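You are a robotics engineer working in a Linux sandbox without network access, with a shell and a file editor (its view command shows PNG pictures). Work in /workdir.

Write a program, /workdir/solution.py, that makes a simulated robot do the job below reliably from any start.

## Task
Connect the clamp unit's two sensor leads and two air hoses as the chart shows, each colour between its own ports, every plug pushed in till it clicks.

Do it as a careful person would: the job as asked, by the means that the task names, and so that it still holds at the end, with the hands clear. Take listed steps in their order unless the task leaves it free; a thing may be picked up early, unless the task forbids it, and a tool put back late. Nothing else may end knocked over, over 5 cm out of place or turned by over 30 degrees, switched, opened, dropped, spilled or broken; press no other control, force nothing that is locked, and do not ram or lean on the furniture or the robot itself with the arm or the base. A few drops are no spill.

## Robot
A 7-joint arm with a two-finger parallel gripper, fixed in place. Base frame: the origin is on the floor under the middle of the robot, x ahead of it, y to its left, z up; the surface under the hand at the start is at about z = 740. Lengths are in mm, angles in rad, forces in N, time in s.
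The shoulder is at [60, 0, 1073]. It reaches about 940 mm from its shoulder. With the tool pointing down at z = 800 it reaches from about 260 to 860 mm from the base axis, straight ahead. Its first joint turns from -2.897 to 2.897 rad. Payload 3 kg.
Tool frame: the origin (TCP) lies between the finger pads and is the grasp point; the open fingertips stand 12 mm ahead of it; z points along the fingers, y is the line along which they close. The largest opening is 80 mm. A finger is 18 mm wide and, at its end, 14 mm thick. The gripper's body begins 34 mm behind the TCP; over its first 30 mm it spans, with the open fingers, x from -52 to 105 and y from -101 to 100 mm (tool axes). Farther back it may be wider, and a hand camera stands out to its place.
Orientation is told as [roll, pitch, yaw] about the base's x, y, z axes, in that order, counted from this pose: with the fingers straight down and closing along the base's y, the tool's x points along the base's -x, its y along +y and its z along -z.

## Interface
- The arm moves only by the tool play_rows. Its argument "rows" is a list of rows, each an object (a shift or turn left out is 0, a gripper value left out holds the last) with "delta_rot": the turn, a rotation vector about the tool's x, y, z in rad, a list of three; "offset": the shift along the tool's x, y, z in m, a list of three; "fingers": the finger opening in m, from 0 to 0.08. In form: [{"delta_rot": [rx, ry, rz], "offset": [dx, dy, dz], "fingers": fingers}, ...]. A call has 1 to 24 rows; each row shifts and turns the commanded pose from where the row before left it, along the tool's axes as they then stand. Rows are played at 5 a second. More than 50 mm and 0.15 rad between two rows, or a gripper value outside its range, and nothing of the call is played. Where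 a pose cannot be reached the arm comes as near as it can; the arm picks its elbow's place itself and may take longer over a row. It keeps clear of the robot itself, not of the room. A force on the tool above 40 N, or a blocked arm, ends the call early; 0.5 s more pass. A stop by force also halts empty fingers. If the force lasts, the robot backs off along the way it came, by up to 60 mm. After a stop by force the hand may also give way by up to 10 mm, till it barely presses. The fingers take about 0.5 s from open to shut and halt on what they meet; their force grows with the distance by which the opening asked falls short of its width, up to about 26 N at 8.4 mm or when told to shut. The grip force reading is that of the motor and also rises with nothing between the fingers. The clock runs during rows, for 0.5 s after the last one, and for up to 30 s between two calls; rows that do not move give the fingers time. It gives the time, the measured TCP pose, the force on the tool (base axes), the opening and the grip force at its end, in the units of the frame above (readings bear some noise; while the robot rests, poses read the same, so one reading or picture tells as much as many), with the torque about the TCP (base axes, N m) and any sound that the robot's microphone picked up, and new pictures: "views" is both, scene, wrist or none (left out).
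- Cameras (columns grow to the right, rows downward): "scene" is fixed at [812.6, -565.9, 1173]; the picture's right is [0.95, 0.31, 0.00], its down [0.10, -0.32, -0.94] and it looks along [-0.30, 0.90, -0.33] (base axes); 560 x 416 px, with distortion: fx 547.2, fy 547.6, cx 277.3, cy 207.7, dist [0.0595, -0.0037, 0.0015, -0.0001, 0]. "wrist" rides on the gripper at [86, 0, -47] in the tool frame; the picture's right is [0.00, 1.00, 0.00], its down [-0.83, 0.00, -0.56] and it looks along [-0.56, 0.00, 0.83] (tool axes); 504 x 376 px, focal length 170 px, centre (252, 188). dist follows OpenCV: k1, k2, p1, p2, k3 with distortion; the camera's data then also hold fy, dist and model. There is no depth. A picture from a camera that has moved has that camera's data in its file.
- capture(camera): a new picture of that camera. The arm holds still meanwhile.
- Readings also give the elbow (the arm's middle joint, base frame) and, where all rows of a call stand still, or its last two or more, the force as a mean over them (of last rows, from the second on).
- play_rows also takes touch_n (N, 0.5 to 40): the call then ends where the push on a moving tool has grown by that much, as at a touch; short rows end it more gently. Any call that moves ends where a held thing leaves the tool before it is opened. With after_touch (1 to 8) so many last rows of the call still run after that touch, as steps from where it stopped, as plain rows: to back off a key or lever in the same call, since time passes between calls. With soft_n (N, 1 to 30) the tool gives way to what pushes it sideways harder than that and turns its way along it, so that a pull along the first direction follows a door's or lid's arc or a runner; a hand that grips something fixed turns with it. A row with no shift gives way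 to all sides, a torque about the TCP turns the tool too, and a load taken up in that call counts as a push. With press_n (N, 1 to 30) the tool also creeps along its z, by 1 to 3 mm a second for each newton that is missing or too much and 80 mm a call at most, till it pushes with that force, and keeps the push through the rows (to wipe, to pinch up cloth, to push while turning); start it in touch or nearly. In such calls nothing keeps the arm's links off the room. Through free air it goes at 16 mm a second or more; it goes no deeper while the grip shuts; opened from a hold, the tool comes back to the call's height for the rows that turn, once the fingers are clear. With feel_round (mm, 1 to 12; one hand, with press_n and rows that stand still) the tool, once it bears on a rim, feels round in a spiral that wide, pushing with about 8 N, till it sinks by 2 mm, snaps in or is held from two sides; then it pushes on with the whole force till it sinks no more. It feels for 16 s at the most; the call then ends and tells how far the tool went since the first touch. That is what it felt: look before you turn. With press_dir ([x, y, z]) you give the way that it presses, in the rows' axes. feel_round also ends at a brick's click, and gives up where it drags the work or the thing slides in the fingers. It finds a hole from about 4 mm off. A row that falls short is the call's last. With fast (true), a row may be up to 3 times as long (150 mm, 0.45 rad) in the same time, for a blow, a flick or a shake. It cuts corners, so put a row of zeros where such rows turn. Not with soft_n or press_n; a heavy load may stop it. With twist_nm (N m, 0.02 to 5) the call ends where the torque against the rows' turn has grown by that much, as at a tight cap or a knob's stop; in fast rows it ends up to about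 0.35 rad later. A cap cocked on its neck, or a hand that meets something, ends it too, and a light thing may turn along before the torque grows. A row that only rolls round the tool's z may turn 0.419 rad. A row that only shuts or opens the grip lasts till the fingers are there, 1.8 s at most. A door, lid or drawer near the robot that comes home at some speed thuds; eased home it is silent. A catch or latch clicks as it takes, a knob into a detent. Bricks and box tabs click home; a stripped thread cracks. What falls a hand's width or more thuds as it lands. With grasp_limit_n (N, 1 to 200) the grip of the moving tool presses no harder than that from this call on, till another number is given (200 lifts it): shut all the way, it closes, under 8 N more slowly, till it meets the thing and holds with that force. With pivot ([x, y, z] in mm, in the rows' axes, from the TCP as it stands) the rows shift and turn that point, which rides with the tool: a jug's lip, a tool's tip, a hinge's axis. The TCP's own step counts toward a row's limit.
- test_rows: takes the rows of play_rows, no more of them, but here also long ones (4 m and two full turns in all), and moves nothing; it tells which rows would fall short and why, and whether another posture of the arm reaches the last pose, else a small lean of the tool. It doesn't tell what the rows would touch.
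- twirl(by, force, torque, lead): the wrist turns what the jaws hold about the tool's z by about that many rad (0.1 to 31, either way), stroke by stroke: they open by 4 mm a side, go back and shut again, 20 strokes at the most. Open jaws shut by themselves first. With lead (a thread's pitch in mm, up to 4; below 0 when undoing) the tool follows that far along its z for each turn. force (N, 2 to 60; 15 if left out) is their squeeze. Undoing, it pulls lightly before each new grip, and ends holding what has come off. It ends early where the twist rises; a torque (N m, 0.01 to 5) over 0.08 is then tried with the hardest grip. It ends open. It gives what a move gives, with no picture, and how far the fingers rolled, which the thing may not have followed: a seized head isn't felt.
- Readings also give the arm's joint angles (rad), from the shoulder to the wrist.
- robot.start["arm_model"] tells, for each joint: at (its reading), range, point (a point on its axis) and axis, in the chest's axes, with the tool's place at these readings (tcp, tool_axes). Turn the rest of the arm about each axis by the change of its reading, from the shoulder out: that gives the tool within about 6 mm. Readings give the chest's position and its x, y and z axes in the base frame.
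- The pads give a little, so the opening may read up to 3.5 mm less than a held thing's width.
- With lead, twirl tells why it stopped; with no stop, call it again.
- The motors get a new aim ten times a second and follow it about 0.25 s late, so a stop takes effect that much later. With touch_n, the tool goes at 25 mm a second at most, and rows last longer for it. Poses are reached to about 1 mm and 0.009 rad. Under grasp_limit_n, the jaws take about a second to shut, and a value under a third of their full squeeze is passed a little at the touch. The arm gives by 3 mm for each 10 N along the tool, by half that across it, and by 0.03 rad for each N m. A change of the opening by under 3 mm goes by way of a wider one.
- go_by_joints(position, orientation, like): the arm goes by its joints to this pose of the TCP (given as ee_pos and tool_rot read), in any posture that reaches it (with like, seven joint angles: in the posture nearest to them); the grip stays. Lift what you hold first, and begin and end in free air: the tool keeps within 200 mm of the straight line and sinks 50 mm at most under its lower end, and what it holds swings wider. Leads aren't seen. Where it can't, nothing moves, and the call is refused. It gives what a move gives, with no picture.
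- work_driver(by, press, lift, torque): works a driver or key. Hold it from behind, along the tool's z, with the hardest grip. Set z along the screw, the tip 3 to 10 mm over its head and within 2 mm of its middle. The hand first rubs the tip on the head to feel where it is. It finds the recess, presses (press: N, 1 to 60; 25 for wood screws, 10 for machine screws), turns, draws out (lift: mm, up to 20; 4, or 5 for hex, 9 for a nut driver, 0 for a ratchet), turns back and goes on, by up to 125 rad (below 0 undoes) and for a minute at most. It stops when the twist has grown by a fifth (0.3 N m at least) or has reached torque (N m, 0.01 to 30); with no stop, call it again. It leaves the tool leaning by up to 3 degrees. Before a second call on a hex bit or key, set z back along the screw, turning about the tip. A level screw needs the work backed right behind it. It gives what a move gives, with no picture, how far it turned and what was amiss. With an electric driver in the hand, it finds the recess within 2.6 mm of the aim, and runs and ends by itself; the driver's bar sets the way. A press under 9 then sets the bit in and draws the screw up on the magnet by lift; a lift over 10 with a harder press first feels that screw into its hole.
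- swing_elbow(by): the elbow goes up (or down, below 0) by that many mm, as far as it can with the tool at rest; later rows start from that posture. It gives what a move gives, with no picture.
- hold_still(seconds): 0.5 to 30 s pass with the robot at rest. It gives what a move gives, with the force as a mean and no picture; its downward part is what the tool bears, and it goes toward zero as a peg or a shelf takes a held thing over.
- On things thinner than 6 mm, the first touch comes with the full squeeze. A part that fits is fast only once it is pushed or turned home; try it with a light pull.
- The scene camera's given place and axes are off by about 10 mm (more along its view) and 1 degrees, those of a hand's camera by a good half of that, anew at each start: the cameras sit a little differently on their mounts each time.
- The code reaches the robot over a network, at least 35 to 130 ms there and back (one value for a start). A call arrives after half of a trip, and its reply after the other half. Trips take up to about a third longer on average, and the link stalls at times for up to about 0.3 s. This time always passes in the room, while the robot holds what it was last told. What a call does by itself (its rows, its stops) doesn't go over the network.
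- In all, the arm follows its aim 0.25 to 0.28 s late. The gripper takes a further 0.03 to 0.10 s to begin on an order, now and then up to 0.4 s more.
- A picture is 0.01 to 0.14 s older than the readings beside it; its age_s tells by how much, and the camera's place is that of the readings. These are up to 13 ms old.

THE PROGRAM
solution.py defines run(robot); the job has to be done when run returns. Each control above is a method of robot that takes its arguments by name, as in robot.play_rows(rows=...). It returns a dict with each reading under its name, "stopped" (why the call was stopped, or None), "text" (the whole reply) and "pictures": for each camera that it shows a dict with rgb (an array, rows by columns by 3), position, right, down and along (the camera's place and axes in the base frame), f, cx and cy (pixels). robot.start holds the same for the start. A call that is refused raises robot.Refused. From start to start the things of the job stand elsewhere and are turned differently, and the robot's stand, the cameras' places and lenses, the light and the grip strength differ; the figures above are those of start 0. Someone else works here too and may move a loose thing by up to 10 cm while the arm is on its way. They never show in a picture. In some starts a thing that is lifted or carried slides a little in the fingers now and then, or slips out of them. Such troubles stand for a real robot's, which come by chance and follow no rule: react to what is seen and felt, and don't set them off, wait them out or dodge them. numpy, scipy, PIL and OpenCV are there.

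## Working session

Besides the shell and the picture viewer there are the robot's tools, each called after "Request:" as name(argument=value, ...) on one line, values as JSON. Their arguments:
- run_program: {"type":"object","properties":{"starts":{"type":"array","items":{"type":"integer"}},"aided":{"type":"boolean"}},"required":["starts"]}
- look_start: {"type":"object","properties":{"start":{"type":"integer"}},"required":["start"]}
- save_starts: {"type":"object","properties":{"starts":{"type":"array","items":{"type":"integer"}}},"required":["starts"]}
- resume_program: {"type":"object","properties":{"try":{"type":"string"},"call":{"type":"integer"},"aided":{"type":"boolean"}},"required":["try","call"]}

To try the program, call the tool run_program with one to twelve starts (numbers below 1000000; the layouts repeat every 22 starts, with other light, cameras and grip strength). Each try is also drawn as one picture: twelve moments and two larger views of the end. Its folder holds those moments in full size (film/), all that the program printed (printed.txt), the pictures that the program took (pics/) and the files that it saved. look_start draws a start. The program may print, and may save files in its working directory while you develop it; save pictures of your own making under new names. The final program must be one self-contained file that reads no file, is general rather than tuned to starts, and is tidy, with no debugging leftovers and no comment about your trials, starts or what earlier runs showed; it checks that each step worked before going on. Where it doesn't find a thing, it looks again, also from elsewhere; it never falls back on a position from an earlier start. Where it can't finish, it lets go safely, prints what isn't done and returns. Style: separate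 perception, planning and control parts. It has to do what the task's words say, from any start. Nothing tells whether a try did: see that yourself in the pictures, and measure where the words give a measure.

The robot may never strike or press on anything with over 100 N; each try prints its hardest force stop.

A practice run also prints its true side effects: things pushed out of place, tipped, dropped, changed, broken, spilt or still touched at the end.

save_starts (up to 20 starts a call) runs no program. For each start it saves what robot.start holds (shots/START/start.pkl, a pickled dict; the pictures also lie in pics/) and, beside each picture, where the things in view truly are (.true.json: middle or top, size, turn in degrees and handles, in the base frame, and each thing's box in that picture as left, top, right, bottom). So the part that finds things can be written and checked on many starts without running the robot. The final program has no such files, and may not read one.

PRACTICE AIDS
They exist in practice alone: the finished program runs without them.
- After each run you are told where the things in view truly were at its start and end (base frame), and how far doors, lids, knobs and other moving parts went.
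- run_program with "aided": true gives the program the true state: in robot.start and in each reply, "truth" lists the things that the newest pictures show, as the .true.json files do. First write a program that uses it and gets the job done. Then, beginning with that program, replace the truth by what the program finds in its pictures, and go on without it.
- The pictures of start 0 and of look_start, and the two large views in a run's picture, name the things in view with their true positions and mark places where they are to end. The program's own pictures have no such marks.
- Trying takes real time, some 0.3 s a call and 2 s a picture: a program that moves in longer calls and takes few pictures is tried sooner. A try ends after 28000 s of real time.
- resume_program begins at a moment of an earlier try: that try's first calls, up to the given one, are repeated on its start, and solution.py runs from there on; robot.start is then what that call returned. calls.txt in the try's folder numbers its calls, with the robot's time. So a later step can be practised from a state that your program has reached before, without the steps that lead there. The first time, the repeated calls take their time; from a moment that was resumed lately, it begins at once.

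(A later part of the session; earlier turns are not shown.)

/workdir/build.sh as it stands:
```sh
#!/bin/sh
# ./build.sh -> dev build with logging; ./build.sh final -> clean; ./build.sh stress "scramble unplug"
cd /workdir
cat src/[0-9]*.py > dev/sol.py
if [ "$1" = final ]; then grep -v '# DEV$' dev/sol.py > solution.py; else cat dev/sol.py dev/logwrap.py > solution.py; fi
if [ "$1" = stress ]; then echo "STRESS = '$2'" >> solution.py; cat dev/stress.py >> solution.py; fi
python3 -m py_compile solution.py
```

Request:
run_program(starts=[0,3,8,9,12,15,16,17], aided=true)

```text
start 0: the program ran to its end; ended at 2817 s after 891 calls; force stops 0; side effects: none; picture: runs/020_start0/film.png
truly, at the start (base frame, mm): yellow sensor lead middle [201.0, 440.0, 743.0]; yellow sensor plug middle [270.0, 527.0, 747.0], turned -51.0 degrees; yellow sensor plug middle [301.0, 489.0, 747.0], turned -51.0 degrees; green sensor lead middle [316.0, 316.0, 743.0]; green sensor plug middle [353.0, 421.0, 747.0], turned -32.0 degrees; green sensor plug middle [395.0, 394.0, 747.0], turned -32.0 degrees; blue air hose middle [573.0, 127.0, 743.0]; blue air plug middle [676.0, 171.0, 747.0], turned -80.0 degrees; blue air plug middle [685.0, 122.0, 747.0], turned -80.0 degrees; red air hose middle [772.0, 54.0, 743.0]; red air plug middle [826.0, 153.0, 747.0], turned -42.0 degrees; red air plug middle [863.0, 120.0, 747.0], turned -42.0 degrees
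truly, at the end (base frame, mm): yellow sensor lead middle [618.0, 223.0, 808.0]; yellow sensor plug middle [525.0, 238.0, 752.0], turned 55.0 degrees; yellow sensor plug middle [546.0, 243.0, 755.0], turned -1.0 degrees; green sensor lead middle [441.0, 299.0, 774.0]; green sensor plug middle [479.0, 399.0, 792.0], turned -45.0 degrees; green sensor plug middle [509.0, 368.0, 793.0], turned 131.0 degrees; blue air hose middle [585.0, 154.0, 765.0]; blue air plug middle [604.0, 276.0, 792.0], turned -45.0 degrees; blue air plug middle [699.0, 181.0, 792.0], turned -45.0 degrees; red air hose middle [571.0, 160.0, 768.0]; red air plug middle [628.0, 252.0, 792.0], turned -44.0 degrees; red air plug middle [658.0, 222.0, 792.0], turned -44.0 degrees; wiring chart middle [795.0, 427.0, 873.0], turned -53.0 degrees
Setback: the plug is not alone between the fingers
Setback: the cable was missed
Setback: the cable was missed
Setback: the cable was missed
Setback: the cable is caught
Setback: the cable was missed
Setback: the cable was missed
Setback: the cable was missed
Setback: the cable is caught
Setback: the cable was missed
Setback: the cable is not where it was
Setback: the cable was missed
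Setback: the plug is not alone between the fingers
Setback: the plug is not alone between the fingers
Setback: no way was found to a plug of the yellow lead
Setback: no way was found to a plug of the yellow lead
Setback: the cable was missed
Setback: the cable cannot be pinched where it lies
Setback: no way was found to a plug of the yellow lead
Setback: no way was found to a plug of the yellow lead
Setback: the plug is not alone between the fingers
Setback: the cable cannot be pinched where it lies
Setback: the plug is not where it was
Setback: no way was found to a plug of the yellow lead
Setback: no way was found to a plug of the yellow lead
Not done: yellow to sensor 1, yellow to hub 3

start 3: the program ran to its end; ended at 1524 s after 534 calls; force stops 0; side effects: none; picture: runs/020_start3/film.png
truly, at the start (base frame, mm): yellow sensor lead middle [143.0, 674.0, 744.0]; yellow sensor plug middle [226.0, 750.0, 747.0], turned -64.0 degrees; yellow sensor plug middle [255.0, 689.0, 747.0], turned -66.0 degrees; green sensor lead middle [226.0, 694.0, 743.0]; green sensor plug middle [323.0, 746.0, 747.0], turned -73.0 degrees; green sensor plug middle [336.0, 698.0, 747.0], turned -75.0 degrees; blue air hose middle [660.0, 229.0, 743.0]; blue air plug middle [742.0, 307.0, 747.0], turned -59.0 degrees; blue air plug middle [767.0, 264.0, 747.0], turned -59.0 degrees; red air hose middle [712.0, 32.0, 743.0]; red air plug middle [748.0, 138.0, 747.0], turned -32.0 degrees; red air plug middle [790.0, 111.0, 747.0], turned -32.0 degrees
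truly, at the end (base frame, mm): yellow sensor lead middle [363.0, 443.0, 769.0]; yellow sensor plug middle [384.0, 565.0, 792.0], turned -45.0 degrees; yellow sensor plug middle [481.0, 467.0, 792.0], turned -44.0 degrees; green sensor lead middle [365.0, 450.0, 765.0]; green sensor plug middle [439.0, 510.0, 791.0], turned -46.0 degrees; green sensor plug middle [408.0, 540.0, 792.0], turned -44.0 degrees; blue air hose middle [508.0, 297.0, 770.0]; blue air plug middle [534.0, 418.0, 792.0], turned -45.0 degrees; blue air plug middle [628.0, 323.0, 792.0], turned -45.0 degrees; red air hose middle [504.0, 304.0, 766.0]; red air plug middle [557.0, 393.0, 792.0], turned -45.0 degrees; red air plug middle [587.0, 364.0, 792.0], turned -45.0 degrees; wiring chart middle [782.0, 599.0, 873.0], turned -52.0 degrees
Setback: the arm stopped in row 2: the held thing left the tool
Setback: the fingers came down on something
Setback: the fingers came down on something
Setback: the plug is not alone between the fingers
Setback: the cable is caught
Setback: the cable is caught
All eight plugs have clicked into their ports.

start 8: the program ran to its end; ended at 1210 s after 390 calls; force stops 0; side effects: none; picture: runs/020_start8/film.png
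truly, at the start (base frame, mm): yellow sensor lead middle [415.0, 549.0, 743.0]; yellow sensor plug middle [426.0, 659.0, 747.0], turned -19.0 degrees; yellow sensor plug middle [473.0, 643.0, 747.0], turned -19.0 degrees; green sensor lead middle [306.0, 459.0, 743.0]; green sensor plug middle [406.0, 505.0, 747.0], turned -78.0 degrees; green sensor plug middle [416.0, 457.0, 747.0], turned -78.0 degrees; blue air hose middle [613.0, 69.0, 743.0]; blue air plug middle [697.0, 143.0, 747.0], turned -61.0 degrees; blue air plug middle [721.0, 99.0, 747.0], turned -61.0 degrees; red air hose middle [795.0, 177.0, 743.0]; red air plug middle [880.0, 252.0, 747.0], turned -63.0 degrees; red air plug middle [903.0, 207.0, 747.0], turned -63.0 degrees
truly, at the end (base frame, mm): yellow sensor lead middle [467.0, 341.0, 769.0]; yellow sensor plug middle [490.0, 459.0, 792.0], turned -45.0 degrees; yellow sensor plug middle [587.0, 361.0, 792.0], turned -45.0 degrees; green sensor lead middle [450.0, 357.0, 765.0]; green sensor plug middle [514.0, 435.0, 792.0], turned -45.0 degrees; green sensor plug middle [544.0, 403.0, 793.0], turned -47.0 degrees; blue air hose middle [613.0, 196.0, 765.0]; blue air plug middle [639.0, 312.0, 792.0], turned -46.0 degrees; blue air plug middle [734.0, 217.0, 792.0], turned -45.0 degrees; red air hose middle [605.0, 197.0, 768.0]; red air plug middle [664.0, 287.0, 792.0], turned -45.0 degrees; red air plug middle [693.0, 258.0, 792.0], turned -45.0 degrees; wiring chart middle [790.0, 599.0, 873.0], turned -36.0 degrees
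Setback: the plug sits badly in the fingers
Setback: the plug is not alone between the fingers
All eight plugs have clicked into their ports.

start 9: the program ran to its end; ended at 1881 s after 671 calls; force stops 0; side effects: none; picture: runs/020_start9/film.png
truly, at the start (base frame, mm): yellow sensor lead middle [246.0, 606.0, 743.0]; yellow sensor plug middle [295.0, 705.0, 747.0], turned -40.0 degrees; yellow sensor plug middle [334.0, 673.0, 747.0], turned -40.0 degrees; green sensor lead middle [428.0, 608.0, 743.0]; green sensor plug middle [420.0, 718.0, 747.0], turned -9.0 degrees; green sensor plug middle [469.0, 711.0, 747.0], turned -9.0 degrees; blue air hose middle [745.0, 307.0, 743.0]; blue air plug middle [847.0, 359.0, 747.0], turned -82.0 degrees; blue air plug middle [854.0, 309.0, 747.0], turned -82.0 degrees; red air hose middle [779.0, 69.0, 743.0]; red air plug middle [825.0, 171.0, 747.0], turned -37.0 degrees; red air plug middle [865.0, 141.0, 747.0], turned -37.0 degrees
truly, at the end (base frame, mm): yellow sensor lead middle [471.0, 477.0, 768.0]; yellow sensor plug middle [490.0, 600.0, 791.0], turned -45.0 degrees; yellow sensor plug middle [587.0, 502.0, 792.0], turned -45.0 degrees; green sensor lead middle [450.0, 542.0, 775.0]; green sensor plug middle [545.0, 545.0, 791.0], turned -112.0 degrees; green sensor plug middle [514.0, 575.0, 792.0], turned -44.0 degrees; blue air hose middle [625.0, 327.0, 772.0]; blue air plug middle [639.0, 453.0, 792.0], turned -46.0 degrees; blue air plug middle [734.0, 358.0, 792.0], turned -45.0 degrees; red air hose middle [606.0, 346.0, 766.0]; red air plug middle [693.0, 399.0, 792.0], turned -45.0 degrees; red air plug middle [664.0, 429.0, 792.0], turned -45.0 degrees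; wiring chart middle [774.0, 742.0, 873.0], turned -60.0 degrees
Setback: the arm stopped in row 1: the force on the tool changed by as much as was asked
Setback: the plug is not alone between the fingers
Setback: the cable is caught
Setback: the cable is caught
Setback: the cable cannot be pinched where it lies
Setback: the cable was missed
Setback: the cable is caught
Setback: the cable was missed
Setback: the cable is caught
Setback: the plug is not where it was
All eight plugs have clicked into their ports.

start 12: the program ran to its end; ended at 1125 s after 378 calls; force stops 0; side effects: none; picture: runs/020_start12/film.png
truly, at the start (base frame, mm): yellow sensor lead middle [314.0, 643.0, 743.0]; yellow sensor plug middle [311.0, 754.0, 747.0], turned -12.0 degrees; yellow sensor plug middle [360.0, 744.0, 747.0], turned -12.0 degrees; green sensor lead middle [219.0, 402.0, 743.0]; green sensor plug middle [277.0, 496.0, 747.0], turned -45.0 degrees; green sensor plug middle [313.0, 460.0, 747.0], turned -45.0 degrees; blue air hose middle [561.0, 108.0, 743.0]; blue air plug middle [636.0, 192.0, 747.0], turned -55.0 degrees; blue air plug middle [665.0, 151.0, 747.0], turned -55.0 degrees; red air hose middle [684.0, -30.0, 743.0]; red air plug middle [719.0, 77.0, 747.0], turned -31.0 degrees; red air plug middle [761.0, 51.0, 747.0], turned -31.0 degrees
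truly, at the end (base frame, mm): yellow sensor lead middle [359.0, 373.0, 772.0]; yellow sensor plug middle [384.0, 493.0, 791.0], turned -42.0 degrees; yellow sensor plug middle [480.0, 396.0, 791.0], turned -47.0 degrees; green sensor lead middle [338.0, 399.0, 767.0]; green sensor plug middle [408.0, 470.0, 791.0], turned -45.0 degrees; green sensor plug middle [439.0, 439.0, 791.0], turned -42.0 degrees; blue air hose middle [508.0, 229.0, 766.0]; blue air plug middle [533.0, 347.0, 792.0], turned -46.0 degrees; blue air plug middle [628.0, 252.0, 792.0], turned -45.0 degrees; red air hose middle [498.0, 233.0, 768.0]; red air plug middle [558.0, 323.0, 792.0], turned -45.0 degrees; red air plug middle [587.0, 293.0, 792.0], turned -45.0 degrees; wiring chart middle [640.0, 621.0, 873.0], turned -36.0 degrees
Setback: the plug sits badly in the fingers
Setback: the plug is not alone between the fingers
Setback: the cable is caught
Setback: the cable was missed
All eight plugs have clicked into their ports.

start 15: the program ran to its end; ended at 1091 s after 358 calls; force stops 0; side effects: none; picture: runs/020_start15/film.png
truly, at the start (base frame, mm): yellow sensor lead middle [226.0, 464.0, 743.0]; yellow sensor plug middle [293.0, 554.0, 747.0], turned -50.0 degrees; yellow sensor plug middle [325.0, 511.0, 747.0], turned -46.0 degrees; green sensor lead middle [316.0, 485.0, 744.0]; green sensor plug middle [381.0, 572.0, 747.0], turned -51.0 degrees; green sensor plug middle [415.0, 537.0, 747.0], turned -49.0 degrees; blue air hose middle [553.0, 126.0, 743.0]; blue air plug middle [647.0, 188.0, 747.0], turned -69.0 degrees; blue air plug middle [664.0, 141.0, 747.0], turned -70.0 degrees; red air hose middle [742.0, -7.0, 743.0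]; red air plug middle [783.0, 97.0, 747.0], turned -35.0 degrees; red air plug middle [824.0, 69.0, 747.0], turned -35.0 degrees
truly, at the end (base frame, mm): yellow sensor lead middle [397.0, 340.0, 766.0]; yellow sensor plug middle [419.0, 459.0, 792.0], turned -45.0 degrees; yellow sensor plug middle [516.0, 361.0, 792.0], turned -46.0 degrees; green sensor lead middle [384.0, 347.0, 768.0]; green sensor plug middle [443.0, 435.0, 792.0], turned -45.0 degrees; green sensor plug middle [474.0, 404.0, 792.0], turned -45.0 degrees; blue air hose middle [545.0, 193.0, 765.0]; blue air plug middle [568.0, 312.0, 792.0], turned -46.0 degrees; blue air plug middle [663.0, 217.0, 792.0], turned -45.0 degrees; red air hose middle [530.0, 201.0, 769.0]; red air plug middle [593.0, 288.0, 792.0], turned -45.0 degrees; red air plug middle [622.0, 258.0, 792.0], turned -45.0 degrees; wiring chart middle [683.0, 516.0, 873.0], turned -38.0 degrees
Setback: the plug is not alone between the fingers
All eight plugs have clicked into their ports.

start 16: the program ran to its end; ended at 990 s after 331 calls; force stops 0; side effects: none; picture: runs/020_start16/film.png
truly, at the start (base frame, mm): yellow sensor lead middle [161.0, 676.0, 743.0]; yellow sensor plug middle [249.0, 743.0, 747.0], turned -66.0 degrees; yellow sensor plug middle [270.0, 697.0, 747.0], turned -66.0 degrees; green sensor lead middle [273.0, 453.0, 743.0]; green sensor plug middle [293.0, 561.0, 747.0], turned -24.0 degrees; green sensor plug middle [339.0, 541.0, 747.0], turned -24.0 degrees; blue air hose middle [742.0, 220.0, 746.0]; blue air plug middle [792.0, 320.0, 747.0], turned -41.0 degrees; blue air plug middle [831.0, 289.0, 747.0], turned -43.0 degrees; red air hose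 middle [776.0, 223.0, 744.0]; red air plug middle [880.0, 264.0, 747.0], turned -82.0 degrees; red air plug middle [889.0, 213.0, 747.0], turned -81.0 degrees
truly, at the end (base frame, mm): yellow sensor lead middle [360.0, 449.0, 771.0]; yellow sensor plug middle [384.0, 565.0, 792.0], turned -45.0 degrees; yellow sensor plug middle [481.0, 467.0, 792.0], turned -45.0 degrees; green sensor lead middle [350.0, 454.0, 765.0]; green sensor plug middle [408.0, 541.0, 792.0], turned -45.0 degrees; green sensor plug middle [439.0, 510.0, 792.0], turned -45.0 degrees; blue air hose middle [520.0, 294.0, 769.0]; blue air plug middle [628.0, 323.0, 792.0], turned 136.0 degrees; blue air plug middle [533.0, 418.0, 792.0], turned -46.0 degrees; red air hose middle [504.0, 299.0, 777.0]; red air plug middle [558.0, 393.0, 792.0], turned 31.0 degrees; red air plug middle [587.0, 364.0, 792.0], turned -45.0 degrees; wiring chart middle [721.0, 609.0, 873.0], turned -29.0 degrees
Setback: the plug is not alone between the fingers
All eight plugs have clicked into their ports.

start 17: the program ran to its end; ended at 1222 s after 391 calls; force stops 0; side effects: none; picture: runs/020_start17/film.png
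truly, at the start (base frame, mm): yellow sensor lead middle [264.0, 559.0, 745.0]; yellow sensor plug middle [272.0, 669.0, 747.0], turned -17.0 degrees; yellow sensor plug middle [320.0, 655.0, 747.0], turned -17.0 degrees; green sensor lead middle [268.0, 567.0, 744.0]; green sensor plug middle [370.0, 606.0, 747.0], turned -83.0 degrees; green sensor plug middle [379.0, 557.0, 747.0], turned -82.0 degrees; blue air hose middle [551.0, 26.0, 743.0]; blue air plug middle [632.0, 104.0, 747.0], turned -59.0 degrees; blue air plug middle [658.0, 61.0, 747.0], turned -59.0 degrees; red air hose middle [846.0, -11.0, 743.0]; red air plug middle [836.0, 101.0, 747.0], turned -8.0 degrees; red air plug middle [886.0, 94.0, 747.0], turned -8.0 degrees
truly, at the end (base frame, mm): yellow sensor lead middle [362.0, 306.0, 765.0]; yellow sensor plug middle [383.0, 424.0, 792.0], turned -46.0 degrees; yellow sensor plug middle [481.0, 326.0, 792.0], turned -45.0 degrees; green sensor lead middle [351.0, 308.0, 772.0]; green sensor plug middle [408.0, 399.0, 792.0], turned -45.0 degrees; green sensor plug middle [439.0, 368.0, 792.0], turned -89.0 degrees; blue air hose middle [511.0, 156.0, 783.0]; blue air plug middle [628.0, 181.0, 792.0], turned -58.0 degrees; blue air plug middle [533.0, 276.0, 792.0], turned 134.0 degrees; red air hose middle [512.0, 152.0, 767.0]; red air plug middle [558.0, 252.0, 792.0], turned -44.0 degrees; red air plug middle [587.0, 222.0, 792.0], turned -44.0 degrees; wiring chart middle [718.0, 419.0, 873.0], turned -51.0 degrees
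Setback: the plug is not alone between the fingers
Setback: the cable is caught
Setback: the cable is caught
Setback: the cable was missed
All eight plugs have clicked into their ports.
```

View /workdir/runs/020_start0/film.png

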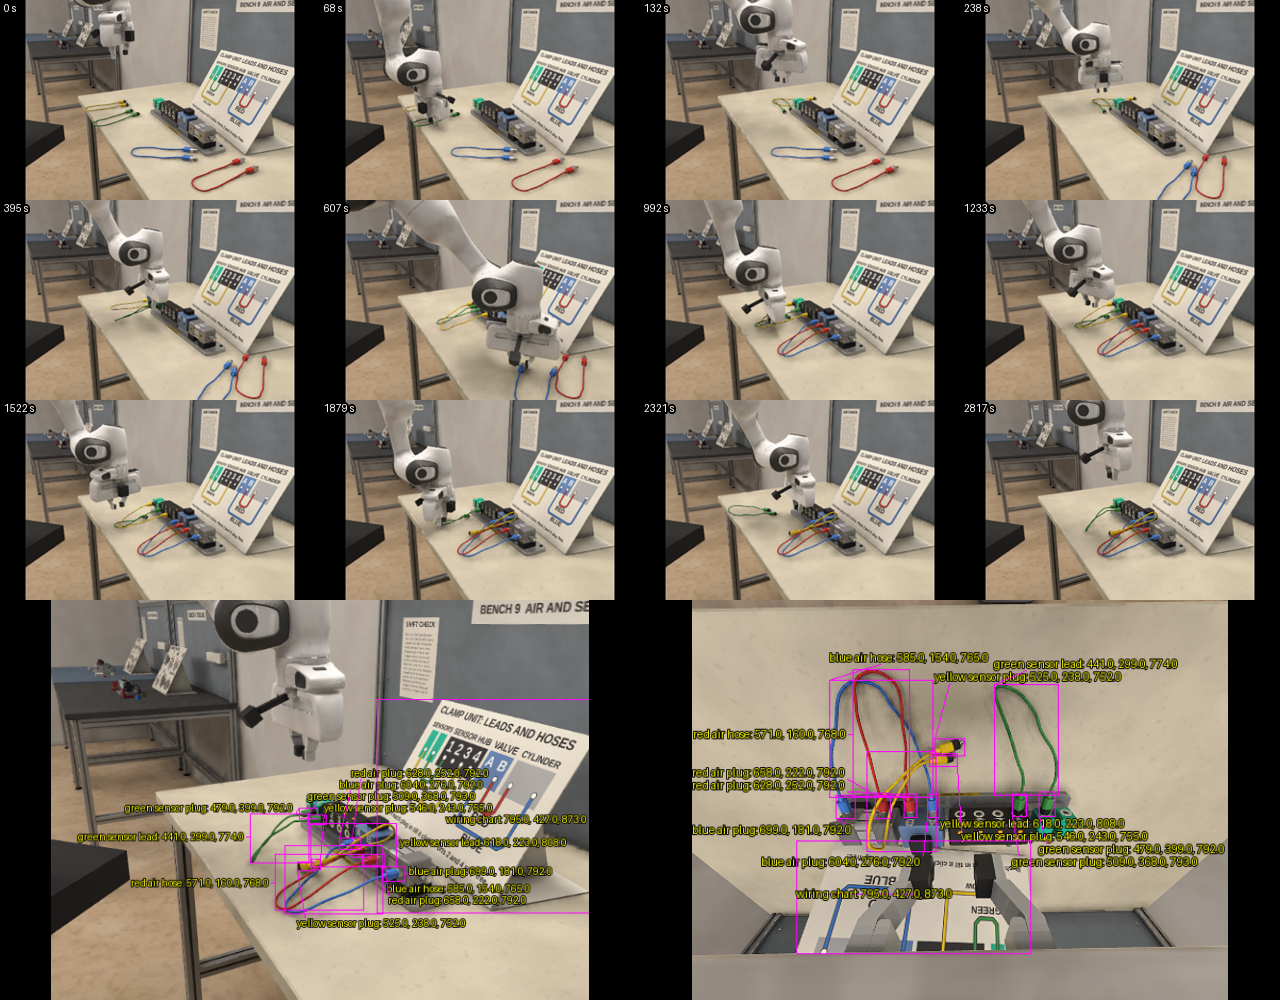

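```bash
cd /workdir; grep -v " seat \| pull \| cable \| close " runs/020_start0/notes.txt | awk '$1>230' | cut -c1-150 | head -150
```

```text
234 ends colour=red at=(474,-92,13d) (534,-60,8d) covered=0 step=Grasp cost=0.00 landing=None port=valve B
234 chosen colour=red
241 grip width=13.30
243 hold quality=0.92 moved=[-0.1,0.6,0.6] tip=1.16 width=13.10
245 push clicked=True miss=[0.4,0.1,0.5]
251 ends colour=red at=(478,-99,-64d) covered=0 step=Grasp cost=0.00 landing=None port=cylinder 1
251 chosen colour=red
258 grip width=13.20
260 hold quality=0.91 moved=[-0.0,0.5,0.5] tip=0.37 width=13.30
262 push clicked=True miss=[0.2,-0.2,0.5]
276 unplug port=sensor 2 out=22 heard=pop
286 unplug port=valve A out=6 heard=None
297 grip width=0.00
297 trouble text=the plug is not alone between the fingers
306 grip width=13.50
307 push clicked=False miss=[-0.0,3.3,0.1]
312 ends colour=green at=(37,-45,30d) covered=3 step=Drag cost=110.26 landing=None port=
312 chosen colour=green
319 pinch short=0.47 width=0.00 pitch=0.00 at=(79,-141,-8d) to=(39,-166,-16d)
327 tug colour=green instead=224.97 cost=301.81 rise=0.00
327 ends colour=green at=(37,-46,30d) covered=3 step=Drag cost=154.97 landing=None port=
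327 chosen colour=green
334 pinch short=-0.23 width=0.30 pitch=0.00 at=(80,-136,-3d) to=(39,-161,-16d)
342 tug colour=green instead=303.58 cost=300.38 rise=0.00
342 ends colour=green at=(38,-46,30d) covered=3 step=Drag cost=300.38 landing=None port=
342 chosen colour=green
350 pinch short=4.47 width=0.20 pitch=0.00 at=(22,-162,166d) to=(160,-145,-118d)
360 tug colour=green instead=210.36 cost=453.53 rise=0.00
360 ends colour=green at=(35,-45,33d) covered=3 step=Drag cost=210.36 landing=None port=
360 chosen colour=green
368 pinch short=1.38 width=2.70 pitch=-0.12 at=(73,-129,8d) to=(101,-214,28d)
382 tug colour=green instead=275.13 cost=317.06 rise=0.00
382 ends colour=green at=(30,-43,30d) covered=4 step=Drag cost=205.13 landing=None port=
382 chosen colour=green
390 pinch short=3.97 width=0.00 pitch=0.00 at=(43,-187,-86d) to=(108,-174,-26d)
399 tug colour=green instead=445.63 cost=418.88 rise=0.00
399 ends colour=green at=(29,-44,29d) covered=3 step=Drag cost=418.88 landing=None port=
399 chosen colour=green
407 pinch short=3.97 width=0.20 pitch=0.00 at=(22,-164,-174d) to=(159,-146,-112d)
420 tug colour=green instead=308.90 cost=482.26 rise=0.00
420 ends colour=green at=(29,-46,33d) covered=4 step=Drag cost=308.90 landing=None port=
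420 chosen colour=green
427 pinch short=-0.33 width=0.10 pitch=0.00 at=(78,-130,8d) to=(63,-170,13d)
439 tug colour=green instead=366.06 cost=470.86 rise=0.00
439 ends colour=green at=(32,-46,47d) covered=1 step=Drag cost=296.06 landing=None port=
439 chosen colour=green
447 pinch short=3.47 width=2.90 pitch=0.00 at=(73,-123,12d) to=(84,-208,2d)
464 tug colour=green instead=580.24 cost=375.69 rise=0.00
464 ends colour=green at=(36,-50,56d) covered=1 step=Drag cost=375.69 landing=None port=
464 chosen colour=green
472 pinch short=4.27 width=0.10 pitch=0.00 at=(43,-190,78d) to=(7,-154,13d)
485 tug colour=green instead=357.09 cost=464.14 rise=0.00
485 ends colour=green at=(33,-50,53d) covered=2 step=Drag cost=357.09 landing=None port=
485 chosen colour=green
500 tug colour=green instead=475.30 cost=446.49 rise=0.00
500 ends colour=green at=(32,-50,57d) covered=2 step=Drag cost=446.49 landing=None port=
500 chosen colour=green
508 pinch short=3.77 width=0.00 pitch=0.00 at=(19,-161,171d) to=(158,-145,-112d)
522 tug colour=green instead=507.09 cost=510.20 rise=0.00
522 ends colour=green at=(34,-51,60d) covered=2 step=Drag cost=367.09 landing=None port=
522 chosen colour=green
530 pinch short=3.97 width=3.00 pitch=0.00 at=(69,-183,-57d) to=(108,-173,-59d)
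546 tug colour=green instead=267.85 cost=334.89 rise=0.00
546 ends colour=green at=(29,-53,44d) covered=4 step=Drag cost=267.85 landing=None port=
546 chosen colour=green
553 pinch short=-0.53 width=2.70 pitch=0.00 at=(63,-188,-67d) to=(102,-179,-49d)
568 grip width=0.00
568 trouble text=the plug is not alone between the fingers
577 grip width=0.00
577 trouble text=the plug is not alone between the fingers
586 tug colour=yellow instead=inf cost=None rise=None
586 ends colour=yellow at=(186,-76,90d) (178,-94,121d) covered=0 step=NoneType cost=None landing=None port=
586 trouble text=no way was found to a plug of the yellow lead
596 tug colour=yellow instead=inf cost=None rise=None
596 ends colour=yellow at=(190,-70,5d) (178,-94,124d) covered=0 step=NoneType cost=None landing=None port=
596 trouble text=no way was found to a plug of the yellow lead
602 ends colour=green at=(41,-73,77d) covered=0 step=Drag cost=140.31 landing=None port=
602 ends colour=yellow at=(186,-70,5d) (177,-94,143d) covered=0 step=NoneType cost=None landing=None port=
602 chosen colour=green
610 pinch short=3.08 width=0.00 pitch=-0.12 at=(127,-101,17d) to=(-9,-204,-78d)
620 tug colour=green instead=230.81 cost=221.16 rise=0.00
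624 tug colour=yellow instead=inf cost=None rise=None
624 ends colour=green at=(35,-89,92d) covered=0 step=Drag cost=221.16 landing=None port=
624 ends colour=yellow at=(174,-95,128d) (184,-79,147d) covered=0 step=NoneType cost=None landing=None port=
624 chosen colour=green
631 pinch short=-0.13 width=3.20 pitch=0.00 at=(120,-187,121d) to=(-12,-141,69d)
639 ends colour=green at=(29,-44,52d) covered=0 step=Drag cost=199.26 landing=None port=
639 ends colour=yellow at=(186,-70,4d) (176,-95,139d) covered=0 step=NoneType cost=None landing=None port=
639 chosen colour=green
646 pinch short=-0.33 width=3.10 pitch=0.00 at=(57,-165,-47d) to=(28,-193,-64d)
659 tug colour=yellow instead=647.31 cost=None rise=None
659 ends colour=yellow at=(177,-94,121d) (232,-22,-26d) covered=0 step=Drag cost=647.31 landing=None port=
659 chosen colour=yellow
674 tug colour=yellow instead=inf cost=None rise=None
674 ends colour=yellow at=(177,-94,118d) (242,-22,-23d) covered=0 step=NoneType cost=None landing=None port=
674 trouble text=no way was found to a plug of the yellow lead
688 tug colour=yellow instead=inf cost=None rise=None
688 ends colour=yellow at=(244,-21,-27d) (180,-92,123d) covered=0 step=NoneType cost=None landing=None port=
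688 trouble text=no way was found to a plug of the yellow lead
699 ends colour=green at=(42,-70,39d) covered=0 step=Drag cost=165.66 landing=None port=
699 ends colour=yellow at=(181,-93,111d) (263,-35,-44d) covered=0 step=NoneType cost=None landing=None port=
699 chosen colour=green
706 pinch short=0.57 width=3.10 pitch=0.00 at=(20,-191,-108d) to=(137,-164,-53d)
723 tug colour=green instead=238.99 cost=207.76 rise=0.00
727 tug colour=yellow instead=inf cost=None rise=None
727 ends colour=green at=(46,-88,97d) covered=0 step=Drag cost=207.76 landing=None port=
727 ends colour=yellow at=(175,-94,124d) (213,-20,-8d) covered=0 step=NoneType cost=None landing=None port=
727 chosen colour=green
735 pinch short=0.67 width=3.30 pitch=0.00 at=(127,-181,120d) to=(-62,-115,-157d)
749 ends colour=green at=(-15,-33,-39d) covered=0 step=Drag cost=49.00 landing=None port=
749 ends colour=yellow at=(175,-93,123d) (188,-70,137d) covered=0 step=NoneType cost=None landing=None port=
749 chosen colour=green
756 pinch short=0.17 width=2.80 pitch=0.00 at=(-90,-85,-66d) to=(-63,-171,-25d)
769 grip width=0.00
769 trouble text=the plug is not alone between the fingers
781 ends colour=green at=(-86,-92,-53d) (-32,-82,-16d) covered=0 step=Grasp cost=65.88 landing=[-170.0,-135.0] port=hub 1
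781 ends colour=yellow at=(177,-94,113d) (243,-23,-25d) covered=0 step=NoneType cost=None landing=None port=
781 chosen colour=green
788 grip width=15.00
791 hold quality=0.86 moved=[3.3,0.4,-1.7] tip=4.20 width=15.00
793 push clicked=False miss=[-0.1,2.5,-0.8]
794 feel clicked=True miss=[0.3,3.9,-0.9]
800 ends colour=green at=(-79,-143,112d) covered=0 step=Grasp cost=5.00 landing=None port=sensor 2
800 chosen colour=green
807 grip width=13.70
809 hold quality=0.92 moved=[-1.4,0.5,0.5] tip=-0.73 width=13.80
811 push clicked=True miss=[0.5,-0.8,-0.0]
828 tug colour=yellow instead=732.88 cost=None rise=None
828 ends colour=yellow at=(246,-24,-37d) (181,-92,120d) covered=0 step=Drag cost=662.88 landing=None port=
828 chosen colour=yellow
848 tug colour=yellow instead=435.05 cost=None rise=None
848 ends colour=yellow at=(265,-22,-41d) (192,-72,4d) covered=0 step=Grasp cost=295.05 landing=[-110.0,-135.0] port=hub 3
848 chosen colour=yellow
850 trouble text=the plug is not where it was
868 tug colour=yellow instead=inf cost=None rise=None
868 ends colour=yellow at=(178,-94,118d) (244,-24,-26d) covered=0 step=NoneType cost=None landing=None port=
868 trouble text=no way was found to a plug of the yellow lead
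887 tug colour=yellow instead=inf cost=None rise=None
887 ends colour=yellow at=(184,-99,173d) (245,-23,-27d) covered=0 step=NoneType cost=None landing=None port=
887 trouble text=no way was found to a plug of the yellow lead
891 end real=2130.52 cpu=423.57 sim=2816.90
```

```bash
cd /workdir/dev; python3 show.py c 020_start0 546 566; python3 show.py p 020_start0 "[312,542,543,544,545,548,560,561,562,563,564,581,582]" 3 1
```

```text
546 ['trace', 'plan'] {} 11 [ 60.9 -40.9 209.3] F [-0.4 -0.4  0.4] 23.8  
547 ['hover', 'pinch'] {} 12 [  62.7 -187.2   44.9] F [ 0.2  0.1 -0.1] 23.8  
548 ['hover', 'pinch'] {'touch_n': 6} 4 [  63.1 -187.    -9.3] F [ 0.  -0.3 -1.5] 23.8  
549 ['descend', 'pinch'] {'touch_n': 6} 1 [  62.3 -188.   -13.9] F [ 0.4  0.  -0.3] 23.8  
550 ['descend', 'pinch'] {'touch_n': 4} 6 [  62.7 -188.5  -26. ] F [-1.6  0.1  0.8] 23.8  
551 ['descend', 'pinch'] {'touch_n': 4} 6 [  62.5 -188.2  -34.3] F [ 0.7 -0.6 -0.5] 23.8  
552 ['descend', 'pinch'] {'touch_n': 4} 6 [  63.  -186.9  -39.7] F [-0.4  0.1 -0.2] 23.8  
553 ['set_fingers', 'pinch'] {} 4 [  63.  -186.9  -39.7] F [-0.5 -0.2  0.2] 2.7  
554 ['drag', 'advance'] {'touch_n': 6} 4 [ 101.2 -179.8  -23.6] F [0.4 0.6 0.7] 2.6  
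555 ['drag', 'advance'] {'touch_n': 3} 4 [ 102.3 -178.7  -34.5] F [0.4 0.1 0.2] 2.6  
556 ['set_fingers', 'drag'] {} 4 [ 102.4 -178.8  -34.5] F [ 0.4 -0.4 -0.8] 23.7  
557 ['rise', 'drag'] {} 2 [ 103.1 -179.1   -4.3] F [ 0.1  0.1 -0.3] 23.7  
558 ['set_fingers', 'drag'] {} 4 [ 102.9 -178.9   -4.5] F [-0.6 -0.6  0.9] 23.7  
559 ['inspect', 'step'] {} 14 [ 71.1 -10.7  96.5] F [ 0.2 -0.1  0.5] 23.7  
560 ['inspect', 'step'] {} 15 [271.6  -9.3  92.8] F [-0.2  0.4  0.1] 23.7 pop 
561 ['inspect', 'step'] {} 15 [ 70.9 -10.7  95.5] F [ 0.2 -0.8 -0.5] 23.7  
562 ['inspect', 'step'] {} 16 [270.1 -10.8  95.5] F [0.3 0.3 0.1] 23.7  
563 ['push_again', 'step'] {} 16 [  1.2 -17.1  45.7] F [0.1 0.6 0.5] 19.7  
564 ['descend', 'come_down_on'] {'touch_n': 6} 1 [ -0.1 -20.   41.5] F [ 0.4  0.4 -0.2] 19.7  
565 ['descend', 'come_down_on'] {'touch_n': 4} 8 [ -0.2 -20.6  17.9] F [-0.1 -0.  -0.4] 19.7  
566 ['descend', 'come_down_on'] {'touch_n': 4} 6 [  0.5 -20.2  10.8] F [-1.   0.3 -0.9] 19.7  
```

View /workdir/v/a.png

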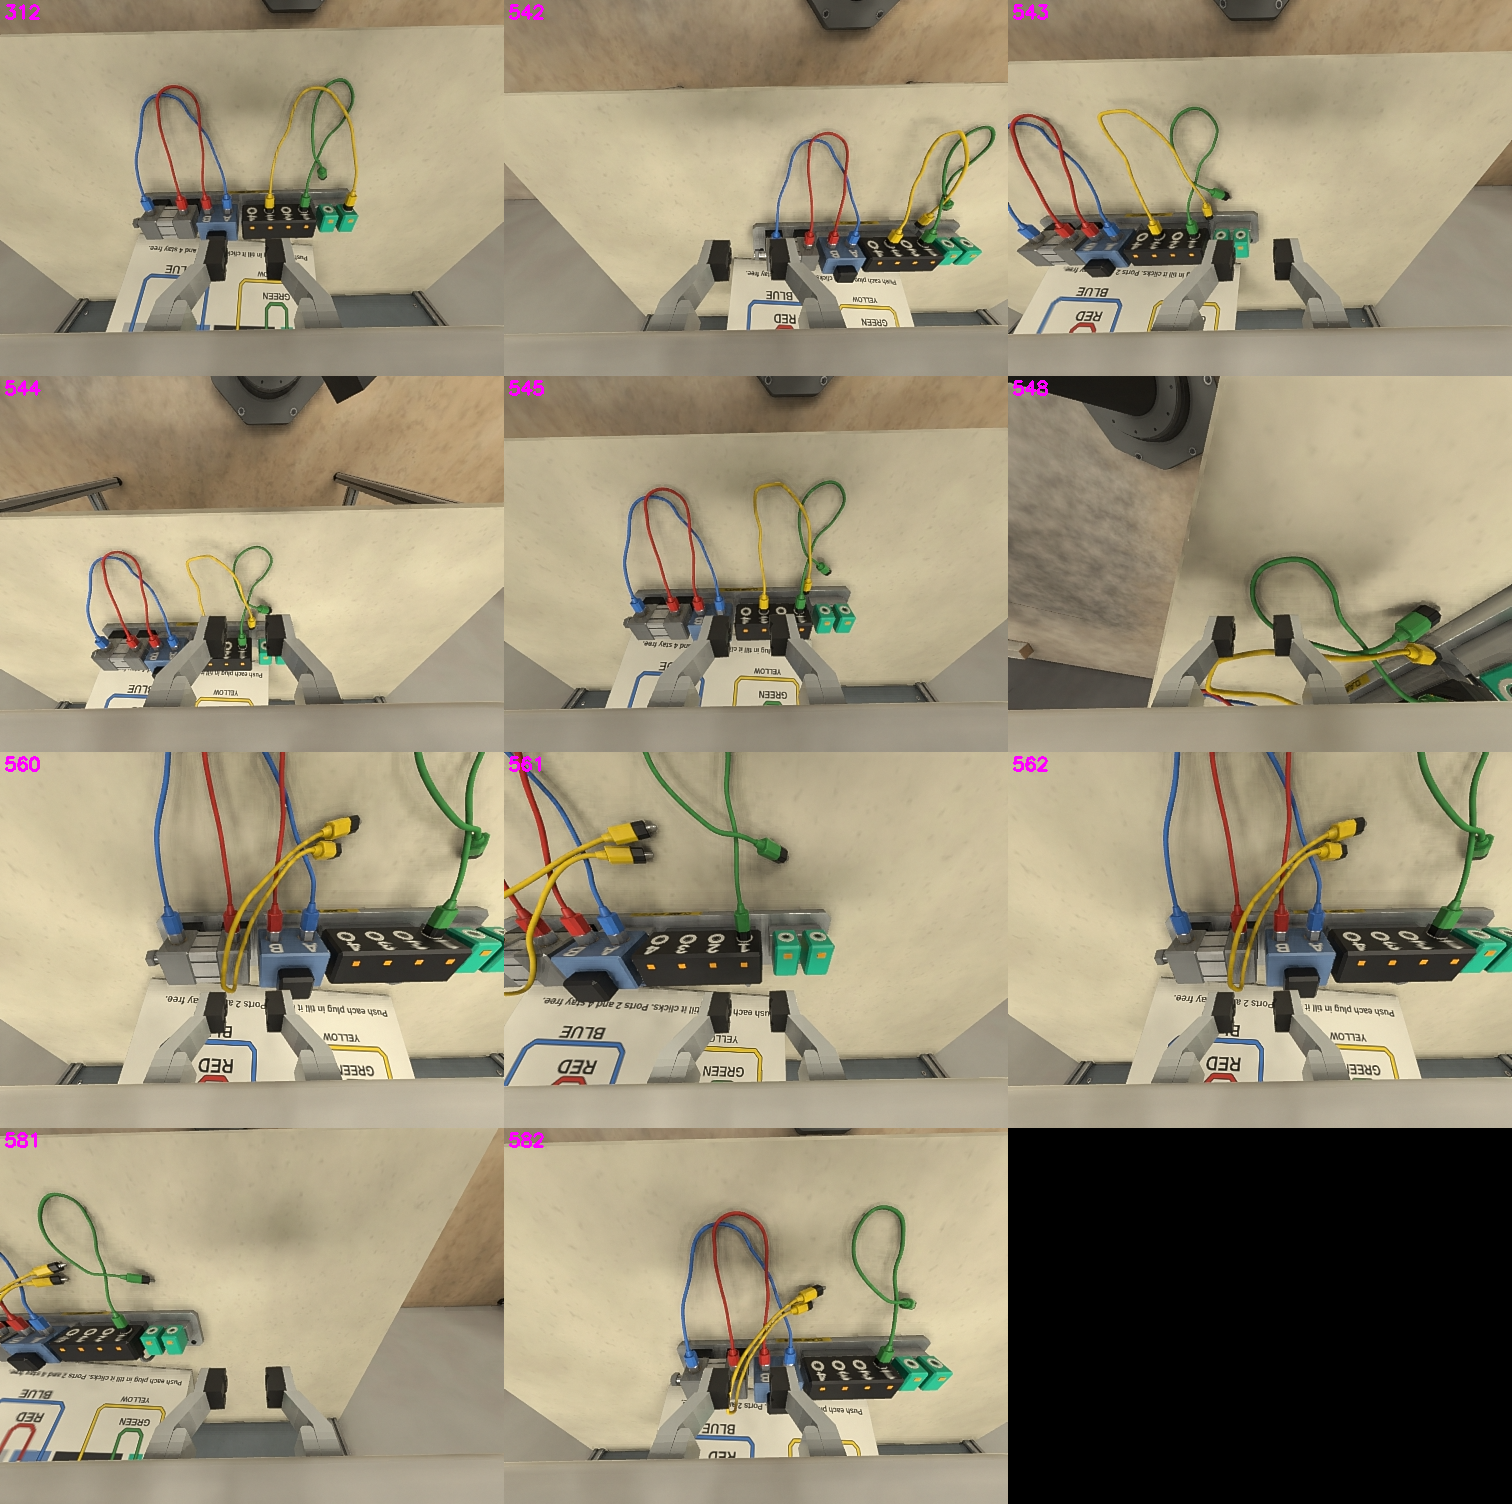

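```bash
cd /workdir; ./build.sh
```

```text
(no output)
```

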